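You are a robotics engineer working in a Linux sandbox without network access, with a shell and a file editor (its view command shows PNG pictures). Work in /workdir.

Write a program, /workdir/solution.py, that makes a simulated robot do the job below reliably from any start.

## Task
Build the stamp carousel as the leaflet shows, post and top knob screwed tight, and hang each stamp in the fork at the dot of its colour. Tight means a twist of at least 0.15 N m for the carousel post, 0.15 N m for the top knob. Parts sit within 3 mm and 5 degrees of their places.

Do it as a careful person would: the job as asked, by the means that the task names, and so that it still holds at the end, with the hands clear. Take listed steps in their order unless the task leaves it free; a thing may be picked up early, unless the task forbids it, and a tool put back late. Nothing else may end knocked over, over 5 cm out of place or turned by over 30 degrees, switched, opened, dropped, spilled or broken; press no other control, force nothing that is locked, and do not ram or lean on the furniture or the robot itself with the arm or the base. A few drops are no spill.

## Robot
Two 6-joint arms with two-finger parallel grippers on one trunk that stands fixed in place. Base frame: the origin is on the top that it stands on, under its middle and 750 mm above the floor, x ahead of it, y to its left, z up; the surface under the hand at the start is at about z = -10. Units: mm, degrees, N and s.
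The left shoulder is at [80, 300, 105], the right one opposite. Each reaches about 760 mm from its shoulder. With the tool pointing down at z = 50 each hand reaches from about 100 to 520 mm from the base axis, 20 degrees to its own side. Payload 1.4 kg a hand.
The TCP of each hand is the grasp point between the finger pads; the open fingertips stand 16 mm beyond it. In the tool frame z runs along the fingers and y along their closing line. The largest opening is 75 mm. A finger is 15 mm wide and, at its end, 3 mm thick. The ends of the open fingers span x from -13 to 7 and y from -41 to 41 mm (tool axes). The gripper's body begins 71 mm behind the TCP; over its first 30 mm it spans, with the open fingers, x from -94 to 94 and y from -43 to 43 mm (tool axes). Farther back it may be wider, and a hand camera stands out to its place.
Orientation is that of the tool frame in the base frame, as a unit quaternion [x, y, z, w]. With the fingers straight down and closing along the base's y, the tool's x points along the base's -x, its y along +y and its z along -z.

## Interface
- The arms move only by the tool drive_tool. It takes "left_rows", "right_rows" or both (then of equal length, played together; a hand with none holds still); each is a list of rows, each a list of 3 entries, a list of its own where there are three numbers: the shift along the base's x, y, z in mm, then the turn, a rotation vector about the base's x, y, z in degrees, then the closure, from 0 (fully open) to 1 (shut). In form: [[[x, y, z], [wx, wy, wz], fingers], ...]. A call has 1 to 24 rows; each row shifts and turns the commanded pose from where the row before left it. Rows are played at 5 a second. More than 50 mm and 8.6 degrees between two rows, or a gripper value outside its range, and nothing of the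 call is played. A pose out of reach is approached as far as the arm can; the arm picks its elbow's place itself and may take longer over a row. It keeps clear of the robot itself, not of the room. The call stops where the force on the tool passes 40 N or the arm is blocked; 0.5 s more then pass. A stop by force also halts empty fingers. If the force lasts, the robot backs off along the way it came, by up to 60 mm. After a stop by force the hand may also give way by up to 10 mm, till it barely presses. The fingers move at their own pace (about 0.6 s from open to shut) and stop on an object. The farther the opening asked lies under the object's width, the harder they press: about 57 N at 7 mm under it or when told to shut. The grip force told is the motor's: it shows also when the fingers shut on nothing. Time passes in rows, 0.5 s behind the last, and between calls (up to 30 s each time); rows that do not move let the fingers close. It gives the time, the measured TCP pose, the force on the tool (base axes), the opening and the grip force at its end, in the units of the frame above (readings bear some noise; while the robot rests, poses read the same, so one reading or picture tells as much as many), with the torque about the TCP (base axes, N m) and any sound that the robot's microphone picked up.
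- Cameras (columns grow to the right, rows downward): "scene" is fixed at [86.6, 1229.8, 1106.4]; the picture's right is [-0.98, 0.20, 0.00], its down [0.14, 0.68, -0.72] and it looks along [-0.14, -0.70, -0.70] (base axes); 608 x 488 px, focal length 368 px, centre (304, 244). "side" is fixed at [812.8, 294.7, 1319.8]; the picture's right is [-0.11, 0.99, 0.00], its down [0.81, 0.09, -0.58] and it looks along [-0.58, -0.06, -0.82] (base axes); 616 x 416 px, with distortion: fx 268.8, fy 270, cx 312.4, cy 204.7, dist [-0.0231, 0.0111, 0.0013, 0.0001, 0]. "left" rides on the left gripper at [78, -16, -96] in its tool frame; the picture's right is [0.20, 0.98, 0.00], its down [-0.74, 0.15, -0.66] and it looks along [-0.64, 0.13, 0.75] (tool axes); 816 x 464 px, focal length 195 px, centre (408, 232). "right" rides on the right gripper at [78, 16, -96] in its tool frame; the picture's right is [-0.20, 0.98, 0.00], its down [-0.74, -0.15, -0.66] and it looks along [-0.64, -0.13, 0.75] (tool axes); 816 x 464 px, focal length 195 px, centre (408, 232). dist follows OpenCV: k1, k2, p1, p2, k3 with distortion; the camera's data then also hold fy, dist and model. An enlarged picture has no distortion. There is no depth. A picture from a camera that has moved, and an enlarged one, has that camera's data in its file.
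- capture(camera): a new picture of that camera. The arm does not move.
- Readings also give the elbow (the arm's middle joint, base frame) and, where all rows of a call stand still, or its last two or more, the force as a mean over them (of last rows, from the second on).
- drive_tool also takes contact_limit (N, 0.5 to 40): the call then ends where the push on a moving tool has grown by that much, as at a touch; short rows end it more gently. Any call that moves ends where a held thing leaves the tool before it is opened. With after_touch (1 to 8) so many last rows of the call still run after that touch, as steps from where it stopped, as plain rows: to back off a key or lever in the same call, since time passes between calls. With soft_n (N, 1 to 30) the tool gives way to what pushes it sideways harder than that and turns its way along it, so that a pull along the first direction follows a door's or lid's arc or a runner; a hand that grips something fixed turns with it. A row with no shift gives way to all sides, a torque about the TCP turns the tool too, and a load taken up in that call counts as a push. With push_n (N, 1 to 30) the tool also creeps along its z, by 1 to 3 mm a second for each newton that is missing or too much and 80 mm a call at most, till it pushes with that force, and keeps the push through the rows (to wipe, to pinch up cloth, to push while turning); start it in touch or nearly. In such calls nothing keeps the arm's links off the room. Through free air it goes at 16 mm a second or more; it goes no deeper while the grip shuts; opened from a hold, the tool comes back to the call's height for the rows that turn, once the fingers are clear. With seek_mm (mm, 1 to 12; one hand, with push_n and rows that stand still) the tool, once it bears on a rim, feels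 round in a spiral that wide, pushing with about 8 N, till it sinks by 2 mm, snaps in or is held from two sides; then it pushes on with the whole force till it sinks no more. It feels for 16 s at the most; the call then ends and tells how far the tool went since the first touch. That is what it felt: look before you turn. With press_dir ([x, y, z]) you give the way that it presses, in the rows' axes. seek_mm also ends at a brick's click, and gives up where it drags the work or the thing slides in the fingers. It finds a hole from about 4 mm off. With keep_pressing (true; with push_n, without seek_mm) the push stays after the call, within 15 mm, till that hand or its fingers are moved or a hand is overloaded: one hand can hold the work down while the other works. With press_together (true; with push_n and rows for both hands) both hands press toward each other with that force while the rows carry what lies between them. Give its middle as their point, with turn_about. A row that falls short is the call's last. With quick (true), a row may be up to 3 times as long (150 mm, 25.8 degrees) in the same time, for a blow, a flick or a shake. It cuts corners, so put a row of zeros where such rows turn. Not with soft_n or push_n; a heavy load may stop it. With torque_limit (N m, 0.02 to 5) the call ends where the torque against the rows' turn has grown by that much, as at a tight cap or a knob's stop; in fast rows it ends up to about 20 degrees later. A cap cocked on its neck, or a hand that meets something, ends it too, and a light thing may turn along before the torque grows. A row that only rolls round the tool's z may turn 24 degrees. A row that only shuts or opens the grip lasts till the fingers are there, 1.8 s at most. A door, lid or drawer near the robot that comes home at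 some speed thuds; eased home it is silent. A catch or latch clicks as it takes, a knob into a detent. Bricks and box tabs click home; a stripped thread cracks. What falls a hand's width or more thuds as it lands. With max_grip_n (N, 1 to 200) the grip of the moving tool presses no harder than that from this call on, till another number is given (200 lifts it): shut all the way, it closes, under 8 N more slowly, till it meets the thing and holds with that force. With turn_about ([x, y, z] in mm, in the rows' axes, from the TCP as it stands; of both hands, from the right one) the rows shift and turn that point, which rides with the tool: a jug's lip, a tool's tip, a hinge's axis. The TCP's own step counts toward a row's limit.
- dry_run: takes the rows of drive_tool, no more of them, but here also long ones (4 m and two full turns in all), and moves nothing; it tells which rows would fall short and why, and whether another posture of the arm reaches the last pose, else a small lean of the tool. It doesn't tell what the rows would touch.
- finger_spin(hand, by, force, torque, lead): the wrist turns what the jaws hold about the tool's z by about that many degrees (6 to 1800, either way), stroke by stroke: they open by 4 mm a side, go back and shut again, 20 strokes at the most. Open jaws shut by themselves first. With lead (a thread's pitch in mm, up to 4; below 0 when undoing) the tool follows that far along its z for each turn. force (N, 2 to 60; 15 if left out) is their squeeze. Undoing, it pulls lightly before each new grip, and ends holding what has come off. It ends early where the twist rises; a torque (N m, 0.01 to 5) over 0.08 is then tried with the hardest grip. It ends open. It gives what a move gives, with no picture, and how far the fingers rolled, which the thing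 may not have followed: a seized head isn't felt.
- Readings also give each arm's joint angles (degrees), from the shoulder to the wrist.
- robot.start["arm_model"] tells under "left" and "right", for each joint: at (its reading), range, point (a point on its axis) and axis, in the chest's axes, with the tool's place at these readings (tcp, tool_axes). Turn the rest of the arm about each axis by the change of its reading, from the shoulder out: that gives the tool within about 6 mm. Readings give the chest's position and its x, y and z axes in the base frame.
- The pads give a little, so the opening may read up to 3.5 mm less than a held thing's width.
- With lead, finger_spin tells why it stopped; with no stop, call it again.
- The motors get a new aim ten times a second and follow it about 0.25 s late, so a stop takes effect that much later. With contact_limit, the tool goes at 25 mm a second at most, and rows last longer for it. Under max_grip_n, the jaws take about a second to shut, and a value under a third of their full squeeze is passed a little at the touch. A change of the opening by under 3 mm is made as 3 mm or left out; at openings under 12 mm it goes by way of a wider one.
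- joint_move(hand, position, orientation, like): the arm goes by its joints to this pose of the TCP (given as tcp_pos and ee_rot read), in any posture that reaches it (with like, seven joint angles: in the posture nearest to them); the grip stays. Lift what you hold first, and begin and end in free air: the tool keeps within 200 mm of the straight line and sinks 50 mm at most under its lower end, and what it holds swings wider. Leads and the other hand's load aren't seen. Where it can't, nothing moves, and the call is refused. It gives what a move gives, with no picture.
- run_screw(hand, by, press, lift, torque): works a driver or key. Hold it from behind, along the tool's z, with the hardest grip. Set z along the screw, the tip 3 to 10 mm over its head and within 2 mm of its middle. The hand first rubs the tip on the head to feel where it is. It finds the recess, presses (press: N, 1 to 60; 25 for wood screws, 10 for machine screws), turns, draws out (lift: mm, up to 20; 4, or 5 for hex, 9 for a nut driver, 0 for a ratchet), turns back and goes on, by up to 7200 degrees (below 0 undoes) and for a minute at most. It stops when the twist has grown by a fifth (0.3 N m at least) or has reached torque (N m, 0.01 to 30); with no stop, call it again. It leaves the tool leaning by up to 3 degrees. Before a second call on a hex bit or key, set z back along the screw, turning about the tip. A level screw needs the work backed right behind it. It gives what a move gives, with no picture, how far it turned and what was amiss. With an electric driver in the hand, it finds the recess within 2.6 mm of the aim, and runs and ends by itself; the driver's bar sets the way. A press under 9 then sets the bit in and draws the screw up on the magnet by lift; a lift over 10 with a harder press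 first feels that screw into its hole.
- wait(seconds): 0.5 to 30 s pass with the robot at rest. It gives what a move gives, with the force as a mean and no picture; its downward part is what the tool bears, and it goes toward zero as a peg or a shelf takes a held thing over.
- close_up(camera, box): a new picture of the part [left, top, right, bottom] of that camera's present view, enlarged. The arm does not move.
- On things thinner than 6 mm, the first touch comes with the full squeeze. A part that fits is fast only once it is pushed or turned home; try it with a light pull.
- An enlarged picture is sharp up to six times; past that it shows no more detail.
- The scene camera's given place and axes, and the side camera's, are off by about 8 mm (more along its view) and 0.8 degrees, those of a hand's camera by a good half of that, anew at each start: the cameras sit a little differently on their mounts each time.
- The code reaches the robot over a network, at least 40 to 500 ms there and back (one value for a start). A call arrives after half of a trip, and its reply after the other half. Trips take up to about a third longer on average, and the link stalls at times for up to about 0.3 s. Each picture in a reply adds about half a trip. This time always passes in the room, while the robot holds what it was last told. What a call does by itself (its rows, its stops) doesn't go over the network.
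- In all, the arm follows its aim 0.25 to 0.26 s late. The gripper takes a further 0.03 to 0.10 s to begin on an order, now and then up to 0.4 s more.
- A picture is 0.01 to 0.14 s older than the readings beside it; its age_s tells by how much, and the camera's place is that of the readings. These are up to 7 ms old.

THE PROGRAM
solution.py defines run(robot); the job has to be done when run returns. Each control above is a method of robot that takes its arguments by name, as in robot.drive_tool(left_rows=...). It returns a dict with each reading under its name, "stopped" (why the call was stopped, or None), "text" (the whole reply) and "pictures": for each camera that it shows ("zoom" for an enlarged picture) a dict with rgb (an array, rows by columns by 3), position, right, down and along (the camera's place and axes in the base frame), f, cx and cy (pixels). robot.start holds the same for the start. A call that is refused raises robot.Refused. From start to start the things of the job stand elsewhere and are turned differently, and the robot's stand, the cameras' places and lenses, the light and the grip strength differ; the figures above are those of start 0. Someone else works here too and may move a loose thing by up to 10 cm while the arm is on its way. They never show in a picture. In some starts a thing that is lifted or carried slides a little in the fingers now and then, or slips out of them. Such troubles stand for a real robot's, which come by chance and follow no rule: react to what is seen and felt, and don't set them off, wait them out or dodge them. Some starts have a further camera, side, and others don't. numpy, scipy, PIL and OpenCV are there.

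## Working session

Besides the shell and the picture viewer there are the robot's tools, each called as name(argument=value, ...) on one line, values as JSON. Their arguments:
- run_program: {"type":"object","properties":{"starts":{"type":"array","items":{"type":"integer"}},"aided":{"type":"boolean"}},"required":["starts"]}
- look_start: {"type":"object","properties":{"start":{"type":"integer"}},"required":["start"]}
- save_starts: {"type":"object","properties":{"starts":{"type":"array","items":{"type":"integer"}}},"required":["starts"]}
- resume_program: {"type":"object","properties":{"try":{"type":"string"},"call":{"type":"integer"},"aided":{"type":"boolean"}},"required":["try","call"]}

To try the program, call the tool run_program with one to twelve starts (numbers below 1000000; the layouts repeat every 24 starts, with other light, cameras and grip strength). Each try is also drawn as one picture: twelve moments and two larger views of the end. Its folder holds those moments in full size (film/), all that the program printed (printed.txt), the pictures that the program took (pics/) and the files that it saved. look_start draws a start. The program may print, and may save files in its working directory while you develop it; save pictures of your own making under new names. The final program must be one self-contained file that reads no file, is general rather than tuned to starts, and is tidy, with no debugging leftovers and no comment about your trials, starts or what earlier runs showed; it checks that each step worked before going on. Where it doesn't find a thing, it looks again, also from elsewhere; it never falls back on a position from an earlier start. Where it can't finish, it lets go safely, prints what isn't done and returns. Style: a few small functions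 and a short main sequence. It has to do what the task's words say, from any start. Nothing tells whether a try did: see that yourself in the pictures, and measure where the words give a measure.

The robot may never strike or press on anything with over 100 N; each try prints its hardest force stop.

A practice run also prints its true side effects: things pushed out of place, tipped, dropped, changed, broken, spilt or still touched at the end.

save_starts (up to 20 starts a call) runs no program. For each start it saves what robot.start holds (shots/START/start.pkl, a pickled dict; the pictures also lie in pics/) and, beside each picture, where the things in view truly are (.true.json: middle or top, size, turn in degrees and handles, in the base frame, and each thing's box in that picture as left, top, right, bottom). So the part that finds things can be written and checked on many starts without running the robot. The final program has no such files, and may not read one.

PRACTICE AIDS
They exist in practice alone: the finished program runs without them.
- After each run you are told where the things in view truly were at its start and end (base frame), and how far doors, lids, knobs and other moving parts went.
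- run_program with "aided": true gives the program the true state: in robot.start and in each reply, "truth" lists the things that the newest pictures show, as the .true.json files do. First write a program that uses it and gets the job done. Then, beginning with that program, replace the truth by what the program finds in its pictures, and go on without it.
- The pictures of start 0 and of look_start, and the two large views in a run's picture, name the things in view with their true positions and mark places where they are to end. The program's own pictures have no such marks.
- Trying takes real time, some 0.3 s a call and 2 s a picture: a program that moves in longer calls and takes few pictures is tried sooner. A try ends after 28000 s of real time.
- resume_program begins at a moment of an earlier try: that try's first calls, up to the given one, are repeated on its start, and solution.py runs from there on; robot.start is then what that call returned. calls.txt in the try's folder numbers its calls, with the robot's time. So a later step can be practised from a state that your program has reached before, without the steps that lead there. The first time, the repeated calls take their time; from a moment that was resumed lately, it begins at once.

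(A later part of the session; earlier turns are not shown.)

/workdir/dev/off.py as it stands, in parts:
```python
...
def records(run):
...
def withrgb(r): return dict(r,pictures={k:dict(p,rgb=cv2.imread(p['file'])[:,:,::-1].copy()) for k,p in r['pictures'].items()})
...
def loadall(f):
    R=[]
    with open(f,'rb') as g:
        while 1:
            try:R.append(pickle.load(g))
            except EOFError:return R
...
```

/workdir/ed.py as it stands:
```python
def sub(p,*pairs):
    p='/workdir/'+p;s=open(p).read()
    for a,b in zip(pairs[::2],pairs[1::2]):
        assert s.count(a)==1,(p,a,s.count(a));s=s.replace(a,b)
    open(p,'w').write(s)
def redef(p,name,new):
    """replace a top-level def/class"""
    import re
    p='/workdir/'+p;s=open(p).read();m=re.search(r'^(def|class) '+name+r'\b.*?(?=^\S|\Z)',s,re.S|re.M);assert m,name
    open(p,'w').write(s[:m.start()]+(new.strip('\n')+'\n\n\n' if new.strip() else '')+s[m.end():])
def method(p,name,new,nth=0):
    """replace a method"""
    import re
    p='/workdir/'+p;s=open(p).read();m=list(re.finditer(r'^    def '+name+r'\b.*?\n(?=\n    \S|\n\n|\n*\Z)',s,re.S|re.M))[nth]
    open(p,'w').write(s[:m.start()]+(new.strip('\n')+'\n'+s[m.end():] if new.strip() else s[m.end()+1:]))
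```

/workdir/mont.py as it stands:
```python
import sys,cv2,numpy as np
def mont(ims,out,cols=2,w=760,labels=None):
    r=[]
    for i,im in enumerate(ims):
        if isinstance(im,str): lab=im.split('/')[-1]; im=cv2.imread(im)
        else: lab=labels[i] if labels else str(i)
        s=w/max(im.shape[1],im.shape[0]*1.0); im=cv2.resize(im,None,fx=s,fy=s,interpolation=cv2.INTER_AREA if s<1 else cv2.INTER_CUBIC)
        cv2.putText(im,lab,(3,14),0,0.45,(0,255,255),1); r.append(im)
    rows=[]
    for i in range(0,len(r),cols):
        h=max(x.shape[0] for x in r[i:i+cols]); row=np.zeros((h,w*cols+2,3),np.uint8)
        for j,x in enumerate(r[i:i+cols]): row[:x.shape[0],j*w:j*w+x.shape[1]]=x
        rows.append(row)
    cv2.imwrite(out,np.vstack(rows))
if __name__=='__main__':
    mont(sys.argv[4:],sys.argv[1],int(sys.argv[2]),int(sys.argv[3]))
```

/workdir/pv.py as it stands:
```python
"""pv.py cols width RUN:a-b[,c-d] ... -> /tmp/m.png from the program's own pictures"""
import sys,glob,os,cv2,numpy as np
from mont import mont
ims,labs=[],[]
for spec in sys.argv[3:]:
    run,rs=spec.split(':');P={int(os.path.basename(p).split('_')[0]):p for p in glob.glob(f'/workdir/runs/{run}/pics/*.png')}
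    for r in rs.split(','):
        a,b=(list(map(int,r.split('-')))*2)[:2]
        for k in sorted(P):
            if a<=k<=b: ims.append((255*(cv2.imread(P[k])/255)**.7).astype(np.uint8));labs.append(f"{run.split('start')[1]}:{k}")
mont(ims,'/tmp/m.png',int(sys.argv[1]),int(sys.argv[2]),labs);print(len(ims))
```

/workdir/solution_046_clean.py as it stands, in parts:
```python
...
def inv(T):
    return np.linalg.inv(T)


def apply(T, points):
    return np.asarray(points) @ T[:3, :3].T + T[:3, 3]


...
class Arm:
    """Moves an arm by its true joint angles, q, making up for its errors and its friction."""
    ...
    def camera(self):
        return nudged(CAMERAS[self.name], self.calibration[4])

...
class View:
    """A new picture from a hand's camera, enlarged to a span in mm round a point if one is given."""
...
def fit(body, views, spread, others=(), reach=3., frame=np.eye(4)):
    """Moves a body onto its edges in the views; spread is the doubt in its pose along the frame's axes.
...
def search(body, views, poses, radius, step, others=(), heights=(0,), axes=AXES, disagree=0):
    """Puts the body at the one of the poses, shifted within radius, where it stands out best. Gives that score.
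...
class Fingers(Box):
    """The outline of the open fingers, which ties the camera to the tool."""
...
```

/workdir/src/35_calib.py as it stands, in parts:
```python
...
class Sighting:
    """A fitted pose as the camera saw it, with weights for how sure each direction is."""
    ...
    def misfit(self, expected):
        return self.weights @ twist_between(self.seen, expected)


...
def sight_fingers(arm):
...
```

```bash
cd /workdir; cat src/35_calib.py src/50_survey.py; head -16 runs/047_start334/log.txt | cut -c1-260; grep -h calib runs/047_start332/log.txt runs/043*/log.txt | cut -c1-260
```

```text
# ---------------------------------------------------------------- calibration

class Fingers(Box):
    """The outline of the open fingers, which ties the camera to the tool."""

    def __init__(self, view):
        super().__init__((-25, -50, -22), (6, 50, 16), view.tool)
        self.outline = np.array([(-24.3, .3, -5), (-5.7, 0, 16), (5.7, 0, 16), (5.7, 2.8, 16),
                                 (5.75, 7.6, -10.8), (5.9, 12.1, -22)]) + view.gap / 2 * EY

    def holds(self, points):
        return np.zeros(points.shape[:-1], bool)

    def edges(self, eye, step):
        return [segments(self.outline * (1, side, 1), step) for side in (-1, 1)]


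class Sighting:
    """A fitted pose as the camera saw it, with weights for how sure each direction is."""

    def __init__(self, view, body, information, floor):
        self.body, self.state, self.seen = body, view.state, inv(view.T) @ body.T
        into_camera = np.kron(np.eye(2), view.T[:3, :3].T)
        doubt = into_camera @ inv(information + 1e-6 * np.eye(6)) @ into_camera.T
        self.weights = inv(np.linalg.cholesky(doubt + np.diag(np.repeat(floor, 3) ** 2)))

    def misfit(self, expected):
        return self.weights @ twist_between(self.seen, expected)


def calibrate(arm, fingers, sightings, loose):
    """Finds the arm's errors, and the places of the loose landmarks, that explain the sightings."""
    states = [np.array(column) for column in zip(*(s.state for s in sightings))]
    starts = [body.T for body in loose]

    def misfits(x):
        arm.calibration = USUAL + SPREAD * x[:30].reshape(5, 6)
        for body, start, (dx, dy, turn) in zip(loose, starts, x[30:].reshape(-1, 3)):
            body.T = nudged(start, np.array([dx, dy, 0, 0, 0, turn * isinstance(body, Wheel)]))
        from_cameras = inv(arm.tool_at(*states) @ arm.camera) if sightings else []
        misses = [s.misfit(T @ s.body.T) for s, T in zip(sightings, from_cameras)]
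        return np.concatenate([x[:30], x[30:] / 50, fingers.misfit(inv(arm.camera)),
                               *(miss / (1 + miss @ miss / 15) ** .35 for miss in misses)])

    guess = np.r_[((arm.calibration - USUAL) / (SPREAD + 1e-9)).ravel(), np.zeros(3 * len(loose))]
    misfits(least_squares(misfits, guess + 1e-3, ftol=1e-3, max_nfev=25, x_scale=1e3).x)


def sight_fingers(arm):
    view = View(arm, apply(arm.tool, (0, 0, 2)), 62)
    view.free[3:-3, 3:-3] = 2
    fingers = Fingers(view)
    search(fingers, [view], [view.tool], 10, 1.2, heights=np.arange(-12, 13, 2))
    share, information = fit(fingers, [view], (5, 5, 5, .5, .5, .5), reach=1.5)
    return Sighting(view, fingers, information * (share > .4), (.1, .05))


def warmth(rgb):
    return (rgb[..., 0] - rgb[..., 2]) / (rgb[..., 0] + rgb[..., 2] + 30)


def spot_wheel(wheel, view, places):
    """Puts the wheel at the place where its ring of dots shows best. Gives a score up to 1."""
    places = places[view.shows(places) | view.shows(places + 30 * EX) | view.shows(places + 30 * EY)]
    if not len(places):
        return 0
    rings = [Wheel.PLATE * EZ + Wheel.DOT_RING * heading(9 * np.arange(40) + ahead) for ahead in (0, 22.5)]
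    dots, between = (sample(view.image, view.project(places[:, None] + ring)) for ring in rings)
    ratio = np.log((dots + 12) / (between + 12))
    scores = sum(np.roll((1 - norm(ratio - np.log((np.float32(rgb) + 12) / 142))).clip(0), -5 * k, 1)
                 for k, rgb in enumerate(COLOURS.values())) / 8
    place, turn = np.unravel_index(scores.argmax(), scores.shape)
    wheel.T = turned(EZ, 9 * turn, places[place])
    return scores.max()


def spot_foot(foot, view, places):
    """Puts the foot at the place where a grey disc shows best on the wood. Gives a score up to 1."""
    places = places[norm(places[:, :2]) > 130]
    rings = [view.project(places[:, None] + 7 * EZ + r * heading(15 * np.arange(24))) for r in (25, 52, 72)]
    core, inner, outer = (warmth(sample(view.image, ring)) for ring in rings)
    steps = np.clip((outer - np.maximum(core, inner)) / .18, -1, 1)
    scores = (steps * (sample(view.free, rings[1]) > 1) * (sample(view.free, rings[2]) > 1)).mean(1)
    foot.T = pose(places[scores > scores.max() - .04].mean(0))
    return scores.max()


def sight_landmark(arm, whole, body, spot):
    """Finds the wheel or the foot in a whole view and measures it in an enlarged one."""
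    known, level = body.T, BOARD if spot is spot_wheel else 0
    if known is None:
        places = grid(np.arange(120, 760, 5), np.arange(-330, 560, 5), [level])
    else:
        places = known[:3, 3] + grid(np.arange(-50, 51, 4), np.arange(-50, 51, 4), [0])
    sighting = None
    if spot(body, whole, places) > .4 and whole.shows(circle(body.T[:3, 3], 55, 15)[0]).mean() > .7:
        view = View(arm, body.T[:3, 3], 2 * body.radius + 40)
        search(body, [view], [body.T], 18, 3, heights=np.arange(-20, 21, 5))
        share, information = fit(body, [view], (30, 30, 30, 6, 6, 6 if level else .01), reach=4)
        if share > .45:
            sighting = Sighting(view, body, information, (.5, .15))
            if known is None:
                known = turned(EZ, bearing(body.T[:3, 0]), (*body.T[:2, 3], level))
    body.T = known
    return sighting


# ---------------------------------------------------------------- survey

# Joint angles for looking round with the left hand drawn in; the right arm mirrors them.
LOOKOUTS = np.array([(0, 5, -5, 85, -20, 20), (5, 0, 10, 75, -30, -100), (-20, -10, 20, 75, -25, -110),
                     (-35, 0, 0, 85, -25, -45), (-50, -10, 5, 80, 20, -25), (-60, -5, 5, 85, 5, -15),
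                     (-60, 10, 5, 85, 30, 70), (-25, 0, 10, 75, 25, 85), (-10, -10, 15, 80, -10, 15)], float)
RAISED = LOOKOUTS + (0, -22, -5, 0, 0, 0)
PARKED = np.array([0., -20, 15, 65, 0, 0])


def tour(cell, arm, lookouts):
    """Takes a whole view from each lookout that the arm can get to."""
    for q in lookouts * (1 if arm.name == "left" else (-1, 1, 1, 1, -1, -1)) + arm.calibration[0]:
        if clearance(cell, arm, q, WIDE_OPEN, cell.bodies(), True) > 14:
            with suppress(NoWay):
                travel(cell, arm, q)
                yield View(arm)


def look_round(cell, arm):
    """Calibrates an arm and its camera's colours on the wheel and the foot. Gives the whole views taken."""
    landmarks = {cell.wheel: spot_wheel, cell.foot: spot_foot}
    loose = [body for body in landmarks if body.T is None]
    views, sightings, fingers = [], [], None
    for lookouts in (LOOKOUTS, RAISED):
        for view in tour(cell, arm, lookouts):
            views.append(view)
            fingers = fingers or sight_fingers(arm)
            sightings += filter(None, [sight_landmark(arm, view, *entry) for entry in landmarks.items()])
            calibrate(arm, fingers, sightings, [body for body in loose if body.T is not None])
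        if len(sightings) > 3 and all(body.T is not None for body in landmarks):
            break
    else:
        raise Trouble("cannot make out the wheel and the foot")
    arm.ready, arm.berth = True, PARKED
    for view in views:
        view.locate()
    grey = apply(cell.wheel.T, circle(Wheel.PLATE * EZ, 56, 9)[0])
    gain = 130 / np.ma.median(colours_at(views, grey), (0, 1)).filled(130)
    arm.balance = arm.balance * gain
    for view in views:
        view.image *= gain
    return views


def colours_at(views, places, screens=()):
    """The colour that each view shows at each place, masked where it shows none."""
    pixels = [view.project(places) for view in views]
    hidden = np.array([sample(view.free, uv) < 2 for view, uv in zip(views, pixels)])
    for view, mask in zip(views, hidden):
        for body in screens:
            mask[~mask] = body.hides(places[~mask], view.eye)
    return np.ma.array([sample(view.image, uv) for view, uv in zip(views, pixels)], mask=np.stack(3 * [hidden], -1))


def find_desk(cell, views):
    """Finds the outline of the wooden top. The two edges with most light behind them lie along walls."""
    places = grid(np.arange(-500, 1300, 12), np.arange(-1200, 1200, 12), [0]).reshape(150, 200, 3)
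    colours = np.ma.median(colours_at(views, places), 0).filled(0)
    patches = ndimage.label(ndimage.binary_opening(warmth(colours) > .125, iterations=2))[0]
    wood = patches == np.bincount(patches[patches > 0]).argmax()
    middle, size, turn = cv2.minAreaRect(places[wood][:, :2].astype(np.float32))
    cell.desk = Board(*size, turned(EZ, turn, (*middle, 0)))
    edges = [cell.desk.T @ turned(EZ, 90 * side) @ pose(size[side % 2] / 2 * EX) for side in range(4)]
    behind = grid((25, 40), np.linspace(-.4, .4, 30) * min(size), [0])
    edges.sort(key=lambda edge: np.percentile(np.r_[0, colours_at(views, apply(edge, behind)).compressed()], 20))
    cell.walls = [Box((0, -2000, 0), (500, 2000, 2000), edge) for edge in edges[2:]]


def find_furnishings(cell, views):
    """Finds the boards and the leaflet, which are laid out along the desk, starting from the wheel."""
    layout = cell.wheel.T @ turned(EZ, 90)
    cell.boards = [Board(230, 270, pose((20, -25, 0))), Board(150, 250, pose((475, -40, 0)))]
    leaflet = Leaflet(turned(EX, 63.3, (260, 150, -BOARD)))
    for body, radius in zip(cell.boards + [leaflet], (50, 100, 130)):
        body.T = layout @ body.T
        best = sorted(views, key=lambda view: -len(view.edges(body)[0]))[:4]
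        search(body, best, nudged(body.T, grid(*5 * [[0]], np.arange(-15, 16, 3))), radius, 9)
        fit(body, best, (20, 20, 1, .5, .5, 5), reach=8)
    cell.fixtures.append(leaflet)


[5 4s cpu0] #1 sight_fingers box 0.50 at [324.4 257.2 190.5] lean 158.6 moved [-0.7 -0.4 -0.8 -0.2  0.4  0.5] 
[6 4s cpu1] #2 sight_landmark foot 0.76 at [425.6 159.1  -0.8] lean 1.4 moved [ 1.2 -0.3 -0.8  0.8 -1.1  0. ] 
[9 10s cpu1] #3 sight_landmark wheel 0.91 at [628.8 283.8  15.4] lean 0.7 moved [ 2.8  1.8 -2.6 -0.6 -0.4 -4. ] 
[10 10s cpu1] #4 sight_landmark foot 0.87 at [423.9 145.    5.1] lean 0.7 moved [ 1.  -0.4 -4.9 -0.5 -0.5 -0. ] 
[13 13s cpu2] #5 sight_landmark wheel 0.89 at [624.3 290.7   9.5] lean 0.6 moved [ 5.9  2.  -3.5 -0.6  0.1 -2.3] 
[18 20s cpu2] #6 sight_landmark foot 0.67 at [410.  142.9  -9.6] lean 2.1 moved [ 0.3  0.2  0.4 -1.9  0.7 -0. ] 
[23 27s cpu3] #7 sight_landmark foot 0.71 at [419.2 145.9  -0.7] lean 2.1 moved [-0.7 -0.6  4.3 -0.9  1.9  0. ] 
[26 30s cpu3] #8 sight_landmark wheel 0.93 at [629.4 290.6  14.3] lean 1.2 moved [ 4.  -1.1 -3.7 -0.6 -1.  -2.7] 
[27 30s cpu3] #9 sight_landmark foot 0.77 at [428.2 146.6   2.9] lean 1.3 moved [ 0.5 -0.8 -2.1  0.7 -1.   0. ] 
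[30 35s cpu4] #10 sight_landmark foot 0.68 at [418.7 150.7  -2.7] lean 0.5 moved [ 1.7 -2.1 -2.7 -0.4  0.1 -0. ] 
[30 35s cpu4] calib left [[0.01, 0.91, 1.02, -0.6, -0.22, -0.34], [0.0, 0.04, 0.16, 0.05, -0.32, 0.0], [0.2, 0.01, -0.0, 0.02, 0.04, 0.07], [-0.0, 0.0, 1.61, -0.27, -1.23, 0.0], [-5.83, -0.91, -5.66, 0.07, -0.95, 0.87]]
[30 35s cpu4] #11 find_furnishings box 0.63 at [594.8 292.6   8.1] lean 0.2 moved [0.6 1.4 0.1 0.1 0.2 0.1] 
[30 35s cpu5] #12 find_furnishings box 0.53 at [235.4   6.6   9.5] lean 0.2 moved [ 3.   3.   1.5  0.2 -0.1 -0.1] 
[30 35s cpu5] #13 find_furnishings box 0.54 at [512.2  -3.8  -1.1] lean 63.3 moved [ 2.   3.6 -1.1 -0.4  0.4 -0.8] 
[30 35s cpu5] find_parts 9 ['post', 'collar', 'spacer', 'knob', 'red stamp', 'blue stamp', 'green stamp', 'yellow stamp', 'purple stamp', 'white stamp', 'orange stamp', 'black stamp']
[34 44s cpu7] examine post [604. 150.  12.] off 5.0 FOUND err [-0.  9. -6.] y0 t0 lean 1 votes []
[30 36s cpu4] calib left [[0.01, 0.3, -0.24, 0.86, -0.96, 1.44], [0.0, 0.03, 0.08, 0.38, 0.78, 0.0], [0.08, 0.0, -0.03, 0.08, 0.11, 0.26], [-0.0, 0.0, 2.58, -0.28, -0.95, 0.0], [-1.34, 1.67, 3.05, 0.04, 0.05, -0.15]]
[33 36s cpu4] calib left [[0.01, 0.15, -0.42, -0.26, 0.43, -1.16], [0.0, 0.03, 0.04, 0.43, 0.79, 0.0], [0.14, -0.0, -0.03, 0.06, 0.06, 0.09], [0.0, -0.0, 2.61, -0.24, -0.71, 0.0], [-6.74, -2.18, -0.47, 0.01, -0.14, 0.16]]
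[65 75s cpu8] calib right [[-0.96, 1.22, -0.5, 1.51, 3.43, -0.34], [0.0, 0.01, 0.05, 0.66, 0.91, 0.0], [0.11, 0.02, 0.0, -0.02, 0.06, 0.18], [8.46, -6.91, 2.98, -0.1, -1.6, -0.02], [4.5, -1.97, -0.97, 0.16, 0.09, -0.04]]
[33 41s cpu4] calib left [[0.02, 0.79, -0.32, 0.59, 0.08, -2.82], [0.0, 0.05, 0.07, 0.44, 1.03, 0.0], [0.07, -0.0, -0.03, 0.04, 0.02, 0.08], [-0.0, 0.0, 5.52, -0.25, -1.77, 0.0], [-2.22, 2.54, 1.2, -0.29, -0.37, 0.28]]
[35 47s cpu5] calib left [[0.01, 0.39, -1.27, -0.11, -0.18, -2.61], [0.0, 0.03, 0.01, 0.49, 1.03, 0.0], [0.11, 0.02, -0.01, 0.04, 0.05, 0.06], [-0.0, 0.0, 5.86, -0.46, -0.75, 0.0], [1.77, -0.53, 0.32, 0.13, -0.07, 0.04]]
[34 48s cpu4] calib left [[0.01, 0.4, -0.96, -0.2, -0.19, 0.33], [0.0, 0.03, 0.02, 0.65, 0.95, 0.0], [0.05, 0.0, 0.0, 0.04, 0.03, 0.09], [-0.0, 0.0, 3.25, -0.34, -0.92, 0.0], [3.9, 0.99, 3.23, -0.14, 0.24, 0.13]]
[34 35s cpu4] calib left [[0.01, 0.62, -1.01, -1.63, 0.81, 2.03], [0.0, 0.04, 0.01, 0.44, 0.81, 0.0], [0.09, -0.0, 0.0, 0.03, -0.01, 0.09], [-0.0, 0.0, 5.35, -0.25, -1.07, 0.0], [2.88, -0.44, 0.05, -0.15, 0.21, -0.03]]
[32 34s cpu4] calib left [[0.01, 1.45, -0.67, 3.63, 0.68, 2.9], [0.0, 0.05, 0.06, 0.57, 0.51, 0.0], [0.14, 0.01, -0.02, 0.04, 0.1, 0.19], [-0.0, 0.0, 5.41, -0.21, -1.5, 0.0], [0.94, -3.53, 1.13, 0.14, 0.3, -0.19]]
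```

```bash
cd /workdir; cat src/30_view.py
```

```text
# ---------------------------------------------------------------- pictures

# Cuts through a finger, in the tool's frame: z, back x, front x, thickness.
FINGER = np.array([(16, -5.7, 5.7, 2.8), (-10.8, -30, 5.8, 7.6), (-22, -42, 6, 12.1), (-64, -94, 7, 31)])


def hand_blocks(gap):
    """Convex point sets that cover the hand as its own camera sees it."""
    blocks = [grid((-100, 7), (-50, 50), (-67, -120))]
    for side in (-1, 1):
        cuts = [grid((back - m, front + m), side * (gap / 2 + np.array([-m, thick + m])), [z + m])
                for (z, back, front, thick), m in zip(FINGER, (.6, .8, 1.2, 2.5))]
        blocks += [np.vstack(pair) for pair in zip(cuts, cuts[1:])]
    return blocks


def sample(image, uv):
    """The image's values at pixel positions; zero outside it."""
    flat = np.clip(uv, -9, 3e4).reshape(-1, 2).astype(np.float32)
    out = cv2.remap(image, np.resize(flat, (len(flat) // 512 + 1, 512, 2)), None, cv2.INTER_LINEAR)
    return out.reshape((-1,) + image.shape[2:])[:len(flat)].reshape(uv.shape[:-1] + image.shape[2:])


def likeness(colours, rgb):
    """How well colours match a given one, from 0 to 1, allowing for shade."""
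    mix = np.float32([(1 / 3, 1, 0), (1 / 3, -1, 1), (1 / 3, 0, -1)])
    wanted = np.log(np.float32(rgb) + 12) @ mix
    allowed = np.float32([.45, *.1 + .25 * abs(wanted[1:])])
    return np.exp(-norm((np.log(colours + 12) @ mix - wanted) / allowed) ** 2 / 2)


class View:
    """A new picture from a hand's camera, enlarged to a span in mm round a point if one is given."""

    def __init__(self, arm, point=None, span=None):
        if point is None:
            picture = arm.robot.capture(camera=arm.name)["pictures"][arm.name]
        else:
            picture = arm.robot.close_up(camera=arm.name, box=self.box(arm, point, span))["pictures"]["zoom"]
        self.f, self.centre = picture["f"], np.array([picture["cx"], picture["cy"]]) - .5
        self.arm, self.state, self.gap = arm, (arm.motors, arm.play), arm.gap
        self.image = cv2.GaussianBlur(np.float32(picture["rgb"] * arm.balance), (0, 0), 1.0)
        self.locate()

    @staticmethod
    def box(arm, point, span):
        whole = arm.robot.start["pictures"][arm.name]
        size, v = np.array(whole["rgb"].shape[1::-1]), apply(inv(arm.tool @ arm.camera), point)
        depth = max(v[2], 1)
        half = size / 2 * np.clip(whole["f"] * span * norm(v) / depth ** 2 / size[1], 1 / 6, 1)
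        middle = np.clip(whole["f"] * v[:2] / depth + (whole["cx"], whole["cy"]), half, size - half)
        return np.r_[middle - half, middle + half].round().astype(int).tolist()

    def locate(self):
        """Places the camera by the arm's present calibration, and masks the hand."""
        self.tool = self.arm.tool_at(*self.state)
        self.T = self.tool @ self.arm.camera
        self.eye = self.T[:3, 3]
        self.free = np.pad(np.full(np.array(self.image.shape[:2]) - 6, 2, np.uint8), 3)
        for block in hand_blocks(self.gap):
            outline = self.project(apply(self.tool, block)).clip(-3e4, 3e4).astype(np.int32)
            cv2.fillConvexPoly(self.free, cv2.convexHull(outline), 1)

    def project(self, points):
        v = (points - self.eye) @ self.T[:3, :3]
        return self.centre + self.f * v[..., :2] / np.maximum(v[..., 2:], .01)

    def scale(self, point):
        """Pixels to the millimetre at a point."""
        return self.f / max((point - self.eye) @ self.T[:3, 2], 30)

    def open_at(self, points, uv):
        """Whether the hand leaves points in sight at the given pixels."""
        points, eye = apply(inv(self.tool), points), apply(inv(self.tool), self.eye)
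        exits = points + (eye - points) * (5 - points[..., :1]) / (eye[0] - points[..., :1] + 1e-9)
        between = (np.maximum(abs(points), abs(exits))[..., 1] < self.gap / 2 + 1) & (exits[..., 2] > -60)
        return sample(self.free, uv) > ((points[..., 0] < 8) & ~between)

    def shows(self, points, bodies=()):
        shown = self.open_at(points, self.project(points))
        for body in bodies:
            shown[shown] = ~body.hides(points[shown], self.eye)
        return shown

    def edges(self, body, others=()):
        """The points of a body's edges that should be in sight, with their directions."""
        step = max(6 / self.scale(body.T[:3, 3]), norm(body.bounds[1] - body.bounds[0]) / 120)
        points, along = joined(body.edges(apply(inv(body.T), self.eye), step))
        points, along = apply(body.T, points), along @ body.T[:3, :3].T
        shown = self.shows(points, {body, *others})
        return points[shown], along[shown]

    def trace(self, points, along):
        """Where edge points fall in the picture, and their normals there."""
        uv = self.project(points)
        return uv, unit(self.project(points + .1 * along) - uv)[:, ::-1] * [1, -1]

    def contrast(self, body, shifts, blur, others=()):
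        """For each shift of a body, how well its edges stand out within blur (mm)."""
        points, along = (column[::len(column) // 120 + 1] for column in self.edges(body, others))
        across = self.trace(points, along)[1] * max(1.5, blur * self.scale(body.T[:3, 3]))
        uv = self.project(points + shifts[:, None])
        a, b = sample(self.image, uv + across), sample(self.image, uv - across)
        free = self.open_at(points, uv + across) & self.open_at(points, uv - across)
        step = (a - b) / ((a + b).mean(-1, keepdims=True) / 2 + 25) * free[..., None]
        step /= np.hypot(norm(step), .25)[..., None]
        return np.sqrt((step[:, 1:] * step[:, :-1]).sum(-1).clip(0)).sum(1) / (len(points) + 8)

    def tint(self, body, shifts):
        """For each shift of a body, how much of it shows its own colour."""
        if body.rgb is None:
            return 0
        points = apply(body.T, body.core)
        uv = self.project(points + shifts[:, None])
        return (likeness(sample(self.image, uv), body.rgb) * self.open_at(points, uv)).mean(1)

    def match(self, points, along, origin, reach):
        """Seeks each point's edge within reach (pixels) along its normal.

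        Gives the offsets, how clear each edge is, and how the offsets answer to a twist about origin."""
        uv, normal = self.trace(points, along)
        k = np.arange(-reach - 1, reach + 1.01, .5)
        line, aside = uv[:, None] + k[:, None] * normal[:, None], normal[:, None, ::-1] * [1, -1]
        colour = sum(sample(self.image, line + a * aside) for a in (-2, 0, 2)) / 3
        slope = norm(colour[:, 2:] - colour[:, :-2]) / (colour.mean((1, 2))[:, None] + 25)
        a, b, c = slope[:, :-2], slope[:, 1:-1], slope[:, 2:]
        merit = b * (b >= a) * (b >= c) * np.exp(-(k[2:-2] / reach) ** 2) * self.open_at(points[:, None], line[:, 2:-2])
        best = np.arange(len(uv)), merit.argmax(1)
        a, b, c = a[best], b[best], c[best]
        offset = k[2:-2][best[1]] + .5 * np.clip(.5 * (a - c) / (a - 2 * b + c - 1e-9), -1, 1)
        pull = 10 * np.stack([((self.project(points + .1 * axis) - uv) * normal).sum(1) for axis in AXES], 1)
        return (offset, np.clip(b / .03, 0, 1) ** 2 * (merit[best] > 0),
                np.c_[pull, np.radians(np.cross(points - origin, pull))])


def robust_step(matches, sofar, prior):
    """The twist that best meets the matched edges, and their information on it."""
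    offset, clear, slope, noise = (np.concatenate(column) for column in zip(*matches))
    step = np.zeros(6)
    for widen in (3, 2, 1.5, 1, 1):
        trust = clear / noise ** 2 / (1 + ((offset - slope @ step) / (widen * noise)) ** 2) / 6
        information = slope.T * trust @ slope
        step = np.linalg.solve(information + prior, slope.T @ (trust * offset) - prior @ sofar)
    met = (abs(offset - slope @ step) < 1.5 * noise) * clear
    return step, information, met.sum() / (len(met) + 8)


def fit(body, views, spread, others=(), reach=3., frame=np.eye(4)):
    """Moves a body onto its edges in the views; spread is the doubt in its pose along the frame's axes.

    Gives the share of the edges that were met, and the information on the pose."""
    start, axes = body.T, np.kron(np.eye(2), frame[:3, :3]) / spread
    for mm in np.r_[np.geomspace(reach, .5, 5), .5]:
        origin, matches = body.T[:3, 3], []
        for view in views:
            pixels = np.clip(mm * view.scale(origin), 2, 30)
            points, along = view.edges(body, others)
            matches.append((*view.match(points, along, origin, pixels), np.full(len(points), pixels / 4)))
        step, information, share = robust_step(matches, twist_between(start, body.T), axes @ axes.T)
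        body.T = nudged(body.T, step)
    return share, information


def search(body, views, poses, radius, step, others=(), heights=(0,), axes=AXES, disagree=0):
    """Puts the body at the one of the poses, shifted within radius, where it stands out best. Gives that score.

    The views may disagree on the shift by some steps."""
    span = step * np.arange(-(radius // step), radius // step + 1)
    shifts, scores = grid(span, span, heights) @ axes, []
    for body.T in poses:
        seen = [view.contrast(body, shifts, .6 * step, others) + view.tint(body, shifts) / 2 for view in views]
        seen = np.reshape(seen, (len(views), len(span), len(span), -1))
        for _ in range(disagree):
            seen = .05 * seen + .95 * ndimage.maximum_filter(seen, (1, 3, 3, 1))
        scores.append(seen.mean(0).ravel())
    which, shift = np.unravel_index(np.argmax(scores), np.shape(scores))
    body.T = pose(shifts[shift]) @ poses[which]
    return np.max(scores)


def track(body, view, stages, spread, others=(), frame=np.eye(4), heights=(0,)):
    """Fits a body, searching ever wider sets of poses till it fits well. Gives the share of its edges met."""
    best = -1, body.T
    for poses, radius in stages:
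        search(body, [view], poses, radius, max(1.3, radius / 7), others, heights, frame[:3, :3].T)
        share = fit(body, [view], spread, others, 2.5, frame)[0]
        if share > best[0] + .06:
            best = share, body.T
        if share > .6:
            break
    share, body.T = best
    return share
```

```bash
cd /workdir; grep -h "sight_fingers" runs/0[3-4]*/log.txt | awk '{print $7}' | sort | tr '\n' ' '; python3 mont.py /tmp/m.png 2 816 runs/047_start334/fits/001a* runs/047_start332/fits/001a*
```

```text
0.47 0.50 0.90 0.90 0.92 0.92 0.92 0.92 0.93 0.93 0.93 0.93 0.93 0.93 0.93 0.93 0.93 0.93 0.94 0.94 0.94 0.94 0.94 0.94 0.94 0.94 0.94 0.94 0.94 0.94 0.94 0.94 0.94 0.94 0.94 0.94 0.94 0.94 0.94 0.94 0.94 0.94 0.94 0.94 0.94 0.94 0.94 0.94 0.94 0.94 0.95 
```

View /tmp/m.png

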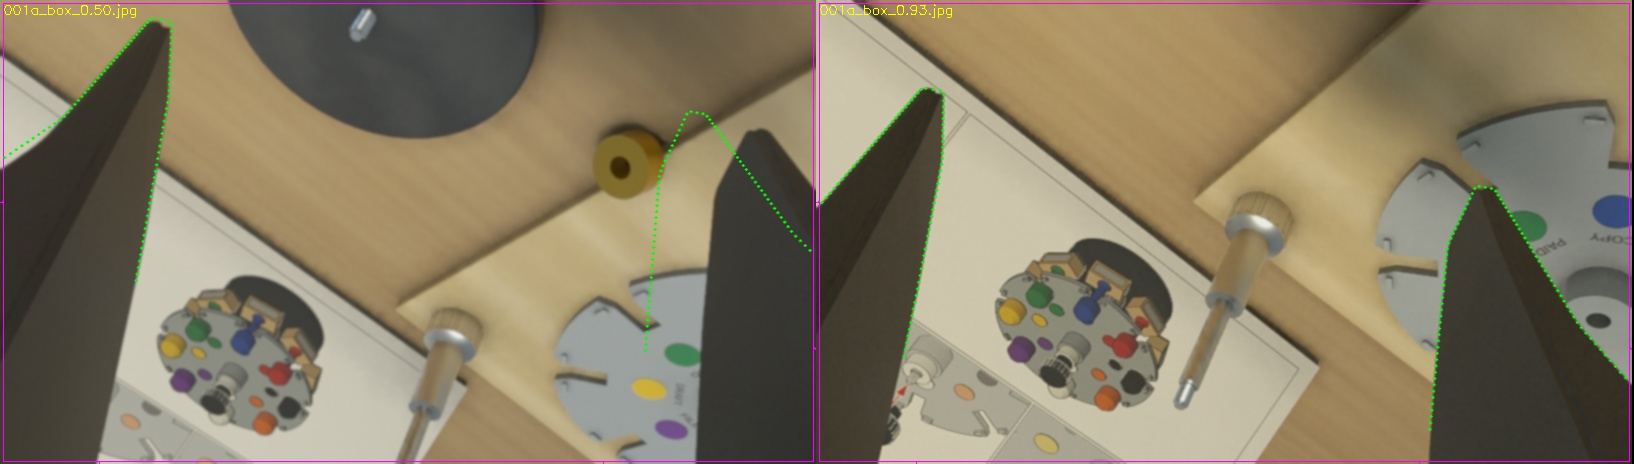

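```bash
cd /workdir
grep "sight_fingers box 0.[4-8]" runs/0*/log.txt | cut -c1-200
cat > dev/p1.py <<'E'
from off import *
class Rob:
    def __init__(s,R,r): s.start=withrgb(R[0][3]); s.r=r
    def close_up(s,camera,box): return withrgb(s.r)
out=[]
for d in sorted(glob.glob('/workdir/runs/0[2-4]*/fits.pkl')):
    run=d.split('/')[-2]
    try: N=[x for x in loadall(d) if len(x)>5 and x[5]=='sight_fingers']
    except Exception: continue
    if not N: continue
    R=records(run); by={x[0]:x for x in R}
    for x in N:
        n=x[2][-1][0]; name=by[n][2]['camera']; arm=Arm(Rob(R,by[n][3]),name,{}); arm.gap=x[2][-1][3]
        view=View(arm,apply(arm.tool,(0,0,2)),62); view.free[3:-3,3:-3]=2
        f=Fingers(view); t=time.time()
        sc=search(f,[view],[view.tool],20,1.6,heights=np.arange(-24,25,2))
        sh,_=fit(f,[view],(5,5,5,.5,.5,.5),reach=2)
        d=(inv(view.tool)@f.T)[:3,3]
        out.append((run.split('start')[1],name,d,sh))
        print(run,name,f'{x[3]:.2f} -> {sh:.2f} score {sc:.2f}',d.round(1),(d@arm.camera[:3,:3]).round(1),f'{time.time()-t:.1f}s',flush=True)
D=np.array(list({(a,b):c for a,b,c,_ in out}.values()));print(len(D),D.mean(0),D.std(0))
E
cd dev; python3 p1.py 2>&1 | tail -75
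```

```text
runs/028_start3/log.txt:[5 4s cpu1] #1 sight_fingers box 0.47 at [320.1 258.3 199.7] lean 159.2 moved [ 0.1 -0.7 -0.6  0.2  0.2  0.4] 
runs/031_start3/log.txt:[5 4s cpu1] #1 sight_fingers box 0.47 at [320.1 258.3 199.7] lean 159.2 moved [ 0.1 -0.7 -0.6  0.2  0.2  0.4] 
runs/047_start334/log.txt:[5 4s cpu0] #1 sight_fingers box 0.50 at [324.4 257.2 190.5] lean 158.6 moved [-0.7 -0.4 -0.8 -0.2  0.4  0.5] 
024_start6 right 0.94 -> 0.94 score 0.80 [ 5.1 -0.2 -5.2] [-1.2 -0.3 -7.2] 0.2s
025_start0 left 0.94 -> 0.94 score 0.83 [ 2.3 -1.1  0.9] [-0.6 -2.5 -0.9] 0.1s
025_start12 left 0.94 -> 0.94 score 0.81 [ 2.3  2.  -3.9] [ 2.5  1.2 -4.1] 0.2s
025_start13 left 0.94 -> 0.94 score 0.87 [-4.9  0.2  1.7] [-0.8  2.5  4.5] 0.1s
025_start19 left 0.91 -> 0.92 score 0.80 [ 3.8 -1.8  0.4] [-1.  -3.3 -2.4] 0.1s
025_start19 right 0.92 -> 0.92 score 0.84 [-0.   1.1 -3.7] [ 1.1  2.3 -2.9] 0.1s
025_start3 left 0.37 -> 0.93 score 0.74 [12.1 -0.6 -5.6] [  1.9  -5.4 -12. ] 0.1s
025_start5 left 0.92 -> 0.91 score 0.86 [-3.7  1.5  2.2] [0.7 1.5 4.3] 0.1s
025_start5 right 0.94 -> 0.94 score 0.77 [ 2. -1. -4.] [-1.4  1.3 -4.2] 0.1s
025_start6 left 0.94 -> 0.94 score 0.83 [ 0.1  2.7 -4. ] [ 2.7  2.9 -2.8] 0.2s
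025_start6 right 0.94 -> 0.94 score 0.80 [ 5.1 -0.2 -5.2] [-1.2 -0.3 -7.2] 0.1s
025_start8 left 0.94 -> 0.94 score 0.87 [2.5 0.3 4.3] [ 0.8 -4.6  1.7] 0.2s
028_start0 left 0.94 -> 0.94 score 0.83 [ 2.3 -1.1  0.9] [-0.6 -2.5 -0.9] 0.1s
028_start1 left 0.93 -> 0.93 score 0.77 [ 2.  -3.1 -9.9] [-2.6  4.5 -9.2] 0.1s
028_start1 right 0.94 -> 0.94 score 0.75 [-1.8 -1.2  6.4] [-0.8 -2.7  6.1] 0.1s
028_start11 left 0.94 -> 0.94 score 0.81 [-0.3 -0.5 -4.7] [-0.5  3.2 -3.4] 0.1s
028_start2 left 0.94 -> 0.94 score 0.82 [-0.4 -3.7 -0.7] [-3.7  0.2 -0.8] 0.2s
028_start2 right 0.94 -> 0.94 score 0.81 [ 5.6  1.7 -3. ] [ 0.6 -2.4 -6.1] 0.1s
028_start20 left 0.94 -> 0.94 score 0.86 [-2.7 -1.3  3.4] [-1.8 -0.4  4.1] 0.1s
028_start3 left 0.47 -> 0.93 score 0.75 [12.1 -0.6 -5.6] [  1.9  -5.4 -12. ] 0.1s
028_start6 left 0.94 -> 0.94 score 0.83 [ 0.1  2.7 -4. ] [ 2.7  2.9 -2.8] 0.1s
028_start6 right 0.94 -> 0.94 score 0.80 [ 5.1 -0.2 -5.2] [-1.2 -0.3 -7.2] 0.1s
028_start9 left 0.94 -> 0.94 score 0.85 [-2.3 -3.5  5.6] [-3.9 -2.5  5.2] 0.1s
031_start0 left 0.94 -> 0.94 score 0.83 [ 2.3 -1.1  0.9] [-0.6 -2.5 -0.9] 0.1s
031_start11 left 0.94 -> 0.94 score 0.81 [-0.3 -0.5 -4.7] [-0.5  3.2 -3.4] 0.1s
031_start14 left 0.94 -> 0.94 score 0.76 [ 1.1 -2.4 -4.6] [-2.2  1.8 -4.5] 0.2s
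031_start15 left 0.93 -> 0.93 score 0.87 [-3.3  0.3  0.8] [-0.3  2.   2.8] 0.1s
031_start17 left 0.94 -> 0.94 score 0.87 [-5.5  0.3  8.8] [-0.8 -1.6 10.2] 0.1s
031_start2 left 0.94 -> 0.94 score 0.82 [-0.4 -3.7 -0.7] [-3.7  0.2 -0.8] 0.1s
031_start2 right 0.94 -> 0.94 score 0.83 [ 5.6  1.7 -3. ] [ 0.6 -2.4 -6.1] 0.1s
031_start20 left 0.95 -> 0.95 score 0.86 [-2.7 -1.3  3.4] [-1.8 -0.5  4.1] 0.1s
031_start21 left 0.94 -> 0.94 score 0.84 [-4.1 -1.   1.6] [-1.8  1.8  3.7] 0.1s
031_start22 left 0.94 -> 0.94 score 0.84 [-3.4  1.  -3.2] [ 0.3  4.8 -0.1] 0.1s
031_start3 left 0.47 -> 0.93 score 0.75 [12.1 -0.6 -5.6] [  1.9  -5.4 -12. ] 0.1s
031_start6 left 0.94 -> 0.94 score 0.83 [ 0.1  2.7 -4. ] [ 2.7  2.9 -2.8] 0.1s
031_start6 right 0.94 -> 0.94 score 0.80 [ 5.1 -0.2 -5.2] [-1.2 -0.3 -7.2] 0.2s
031_start9 left 0.94 -> 0.94 score 0.85 [-2.3 -3.5  5.6] [-3.9 -2.5  5.2] 0.1s
034_start28 left 0.92 -> 0.92 score 0.74 [ 8.5 -1.1 -4. ] [ 0.6 -3.8 -8.6] 0.1s
034_start29 left 0.94 -> 0.94 score 0.87 [-3.3 -0.2  5.2] [-0.9 -1.   6. ] 0.1s
034_start29 right 0.94 -> 0.94 score 0.87 [-0.9 -0.4  0.1] [-0.2  0.7  0.7] 0.1s
034_start31 left 0.94 -> 0.94 score 0.75 [ 2.4  2.2 -3.4] [ 2.7  0.8 -3.8] 0.1s
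034_start32 left 0.94 -> 0.94 score 0.77 [ 5.9 -7.6 -0.5] [-6.2 -5.2 -5.2] 0.2s
034_start36 left 0.93 -> 0.93 score 0.86 [-8.9  0.6  4.2] [-1.2  3.9  9. ] 0.1s
034_start37 left 0.94 -> 0.93 score 0.83 [-3.  -0.9 -4.9] [-1.5  5.3 -1.9] 0.1s
034_start42 left 0.93 -> 0.93 score 0.87 [-6.3  3.8  6.7] [2.5 0.8 9.6] 0.1s
034_start43 left 0.90 -> 0.90 score 0.76 [-0.3 -3.1  0.4] [-3.1 -0.5  0.1] 0.1s
034_start43 right 0.94 -> 0.94 score 0.86 [-6.2  0.2  7. ] [ 1.5 -0.1  9.2] 0.1s
034_start47 left 0.92 -> 0.92 score 0.76 [ 4.7 -0.6 -4.2] [ 0.4 -0.8 -6.2] 0.1s
034_start47 right 0.94 -> 0.94 score 0.80 [ 3.6 -4.4  2.9] [-5.1 -3.9  0.5] 0.1s
034_start49 left 0.93 -> 0.93 score 0.78 [ 0.1 -3.9  1.4] [-3.8 -1.6  0.5] 0.2s
034_start49 right 0.94 -> 0.93 score 0.77 [-0.8 -0.8  1.7] [-0.6 -0.4  1.9] 0.1s
034_start52 left 0.93 -> 0.93 score 0.82 [ 2.5 -3.5 -3.4] [-2.9 -0.2 -4.7] 0.1s
034_start52 right 0.92 -> 0.92 score 0.83 [-3.2  3.4  1.6] [3.9 0.8 2.8] 0.1s
036_start229 left 0.93 -> 0.94 score 0.85 [-1.9 -0.7  1.8] [-1.1  0.2  2.5] 0.1s
036_start230 left 0.94 -> 0.94 score 0.84 [-3.7 -3.7  2.9] [-4.4  0.3  4.1] 0.1s
036_start231 left 0.94 -> 0.93 score 0.81 [ 2.1 -3.6 -6.6] [-3.1  2.2 -6.8] 0.1s
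036_start233 left 0.94 -> 0.93 score 0.81 [ 7.9  1.3 -3.8] [ 2.9 -3.1 -7.7] 0.1s
036_start234 left 0.93 -> 0.93 score 0.83 [ 4.   1.2 -3.2] [ 2.  -0.6 -4.8] 0.2s
036_start235 left 0.90 -> 0.90 score 0.73 [-0.3 -4.2 -5.6] [-4.2  3.3 -4.6] 0.2s
036_start235 right 0.94 -> 0.94 score 0.78 [ 3.7  3.4 -8.5] [ 2.6  2.3 -9.3] 0.1s
036_start236 left 0.93 -> 0.93 score 0.78 [ 4.6  1.8 -3.4] [ 2.7 -0.9 -5.3] 0.1s
036_start237 left 0.94 -> 0.94 score 0.86 [-0.2  3.4  4.8] [ 3.3 -2.5  4.2] 0.1s
036_start238 left 0.94 -> 0.94 score 0.84 [-5.3 -2.8  0.4] [-3.8  3.2  3.4] 0.1s
036_start26 left 0.94 -> 0.94 score 0.83 [4.6 2.2 1.2] [ 3.1 -3.8 -1.8] 0.1s
036_start95 left 0.94 -> 0.94 score 0.82 [-2.4 -1.6 -1.9] [-2.   2.8 -0.1] 0.2s
043_start317 left 0.93 -> 0.93 score 0.76 [7.1 2.5 0.6] [ 3.9 -5.2 -3.8] 0.2s
043_start317 right 0.92 -> 0.92 score 0.81 [-4.6  2.2  0.9] [3.1 2.5 3.3] 0.1s
043_start325 left 0.94 -> 0.94 score 0.81 [ 2.9 -2.7 -0.7] [-2.  -2.1 -2.8] 0.1s
043_start326 left 0.94 -> 0.94 score 0.83 [-1.5  0.8 -0.3] [0.5 1.4 0.8] 0.1s
043_start327 left 0.94 -> 0.94 score 0.81 [-4.2 -1.1 -3.6] [-1.9  5.3 -0.2] 0.1s
043_start328 left 0.94 -> 0.94 score 0.82 [-3.1  0.1 -0.3] [-0.5  2.6  1.8] 0.1s
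043_start329 left 0.94 -> 0.94 score 0.84 [-1.4  3.5 -1.6] [3.2 2.7 0.1] 0.1s
047_start332 left 0.93 -> 0.93 score 0.83 [ 1.3 -1.8 -3.2] [-1.5  0.9 -3.4] 0.1s
047_start334 left 0.50 -> 0.93 score 0.69 [14.7  4.3 -7.2] [  7.2  -5.5 -14.3] 0.2s
60 [ 0.42 -0.37 -0.72] [4.51 2.43 4.05]
```

```bash
cd /workdir; python3 - <<'E'
from ed import *
redef('src/35_calib.py','sight_fingers','''def sight_fingers(arm):
    """A list with a sighting of the hand's own fingers, if both can be made out."""
    view = View(arm, apply(arm.tool, (0, 0, 2)), 70)
    view.free[3:-3, 3:-3] = 2
    fingers = Fingers(view)
    search(fingers, [view], [view.tool], 24, 1.6, heights=np.arange(-24, 25, 2))
    share, information = fit(fingers, [view], (5, 5, 5, .5, .5, .5), reach=2)
    return [Sighting(view, fingers, information, (.1, .05))] if share > .75 else []
''')
sub('src/35_calib.py','fingers.misfit(inv(arm.camera)),','*(s.misfit(inv(arm.camera)) for s in fingers),')
sub('src/50_survey.py','views, sightings, fingers = [], [], None','views, sightings, fingers = [], [], []',
    'if len(sightings) > 3 and all','if fingers and len(sightings) > 3 and all',
    'cannot make out the wheel and the foot','cannot make out the fingers, the wheel and the foot')
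E
grep -n -A14 "def sight_fingers" src/35_calib.py; cat dev/j3.py; ls runs/046_start332/pics | grep png | sed -n 1,130p | tr '\n' ' ' | sed 's/.png//g'; python3 pv.py 8 220 046_start332:40-63
```

```text
49:def sight_fingers(arm):
50-    """A list with a sighting of the hand's own fingers, if both can be made out."""
51-    view = View(arm, apply(arm.tool, (0, 0, 2)), 70)
52-    view.free[3:-3, 3:-3] = 2
53-    fingers = Fingers(view)
54-    search(fingers, [view], [view.tool], 24, 1.6, heights=np.arange(-24, 25, 2))
55-    share, information = fit(fingers, [view], (5, 5, 5, .5, .5, .5), reach=2)
56-    return [Sighting(view, fingers, information, (.1, .05))] if share > .75 else []
57-
58-
59-def warmth(rgb):
60-    return (rgb[..., 0] - rgb[..., 2]) / (rgb[..., 0] + rgb[..., 2] + 30)
61-
62-
63-def spot_wheel(wheel, view, places):
from off import *
import off
run=sys.argv[1];cell,views,T=replay_survey(run);cell.foot.mounted=True
t0=time.time();find_desk(cell,views);find_furnishings(cell,views);print('furn',time.time()-t0)
Z={n:zooms(run,n) for n in cell.parts if n not in('foot','wheel')};Z={n:z for n,z in Z.items() if z[0] and z[1]}
cur=[None]
def vp(cell,place):
    n=min(Z,key=lambda n:norm((Z[n][1]['at']-place)[:2]))
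    if norm((Z[n][1]['at']-place)[:2])<45:
        for v in Z[n][0]: cur[0]=v;yield None
off.viewpoints=vp;off.View=lambda *a:cur[0]
_e=off.examine;_t=off.try_pose;_l=off.label_vote;L=[];W=[]
def tp_(*a):r=_t(*a);L.append(r);return r
def lv(*a):r=_l(*a);W.append(round(float(r),2));return r
def ex(cell,part,place):
    L.clear();W.clear();t0=time.time();r=_e(cell,part,place);t=Z.get(part.name,(0,0))[1]
    print(part.name,place.round(),t and norm((t['at']-place)[:2]).round(),' '.join(f'{x[0]:.2f}/{lean(x[1]):.0f}' for x in sorted(L,key=lambda x:-x[0])[:5]),W,r is not None and t and f"err {(apply(r,part.height/2*EZ)-t['at']).round()} y{wrap(bearing(r[:3,0])-bearing(t['T'][:3,0])):.0f} lean {lean(r):.0f}/{t['tilt']}",f'{time.time()-t0:.0f}s');return r
off.examine=ex;off.try_pose=tp_;off.label_vote=lv
t0=time.time();find_parts(cell,views);print('find',time.time()-t0)
000_left 000_right 000_scene 000_side 004_left 005_zoom 006_zoom 009_left 010_zoom 012_left 015_left 017_left 018_zoom 019_zoom 022_left 023_zoom 024_zoom 026_left 027_zoom 030_left 031_zoom 033_left 034_zoom 037_zoom 039_zoom 042_zoom 044_zoom 047_zoom 049_zoom 052_zoom 054_zoom 057_zoom 059_zoom 062_zoom 064_zoom 067_zoom 069_zoom 072_zoom 074_zoom 078_zoom 080_zoom 083_zoom 085_zoom 088_zoom 090_zoom 093_zoom 095_zoom 098_zoom 1000_left 1002_left 1004_left 1006_left 1008_zoom 100_zoom 1010_zoom 1012_zoom 1015_zoom 1017_zoom 1020_zoom 1022_zoom 1025_zoom 1028_zoom 102_zoom 1030_zoom 1032_zoom 1034_zoom 1036_zoom 1038_zoom 1040_zoom 1042_zoom 1044_zoom 1046_zoom 1048_zoom 1050_zoom 1052_zoom 1054_zoom 1056_zoom 1059_zoom 105_zoom 1061_zoom 1063_zoom 1067_left 1069_zoom 1071_zoom 1072_zoom 1073_zoom 1074_zoom 1075_zoom 1076_zoom 1078_zoom 1079_zoom 107_zoom 1081_zoom 1082_zoom 1084_left 1086_left 1088_left 1090_left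 1092_left 1094_left 1096_left 1098_left 1100_left 1102_left 1104_left 1106_left 1108_left 110_zoom 1110_left 1112_left 1114_left 1116_left 1118_zoom 1120_zoom 1122_zoom 1124_zoom 1126_zoom 1128_zoom 112_zoom 1130_zoom 1133_zoom 1135_zoom 1137_zoom 1139_zoom 1141_zoom 1143_zoom 1146_zoom 1148_zoom 114_zoom 1150_zoom 9
```

View /tmp/m.png

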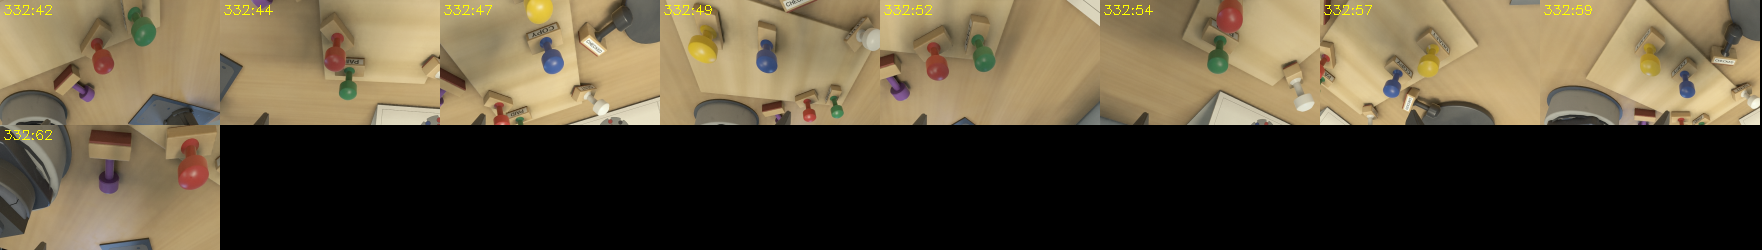

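```bash
cd /workdir; python3 pv.py 10 190 046_start332:76-215
```

```text
25
```

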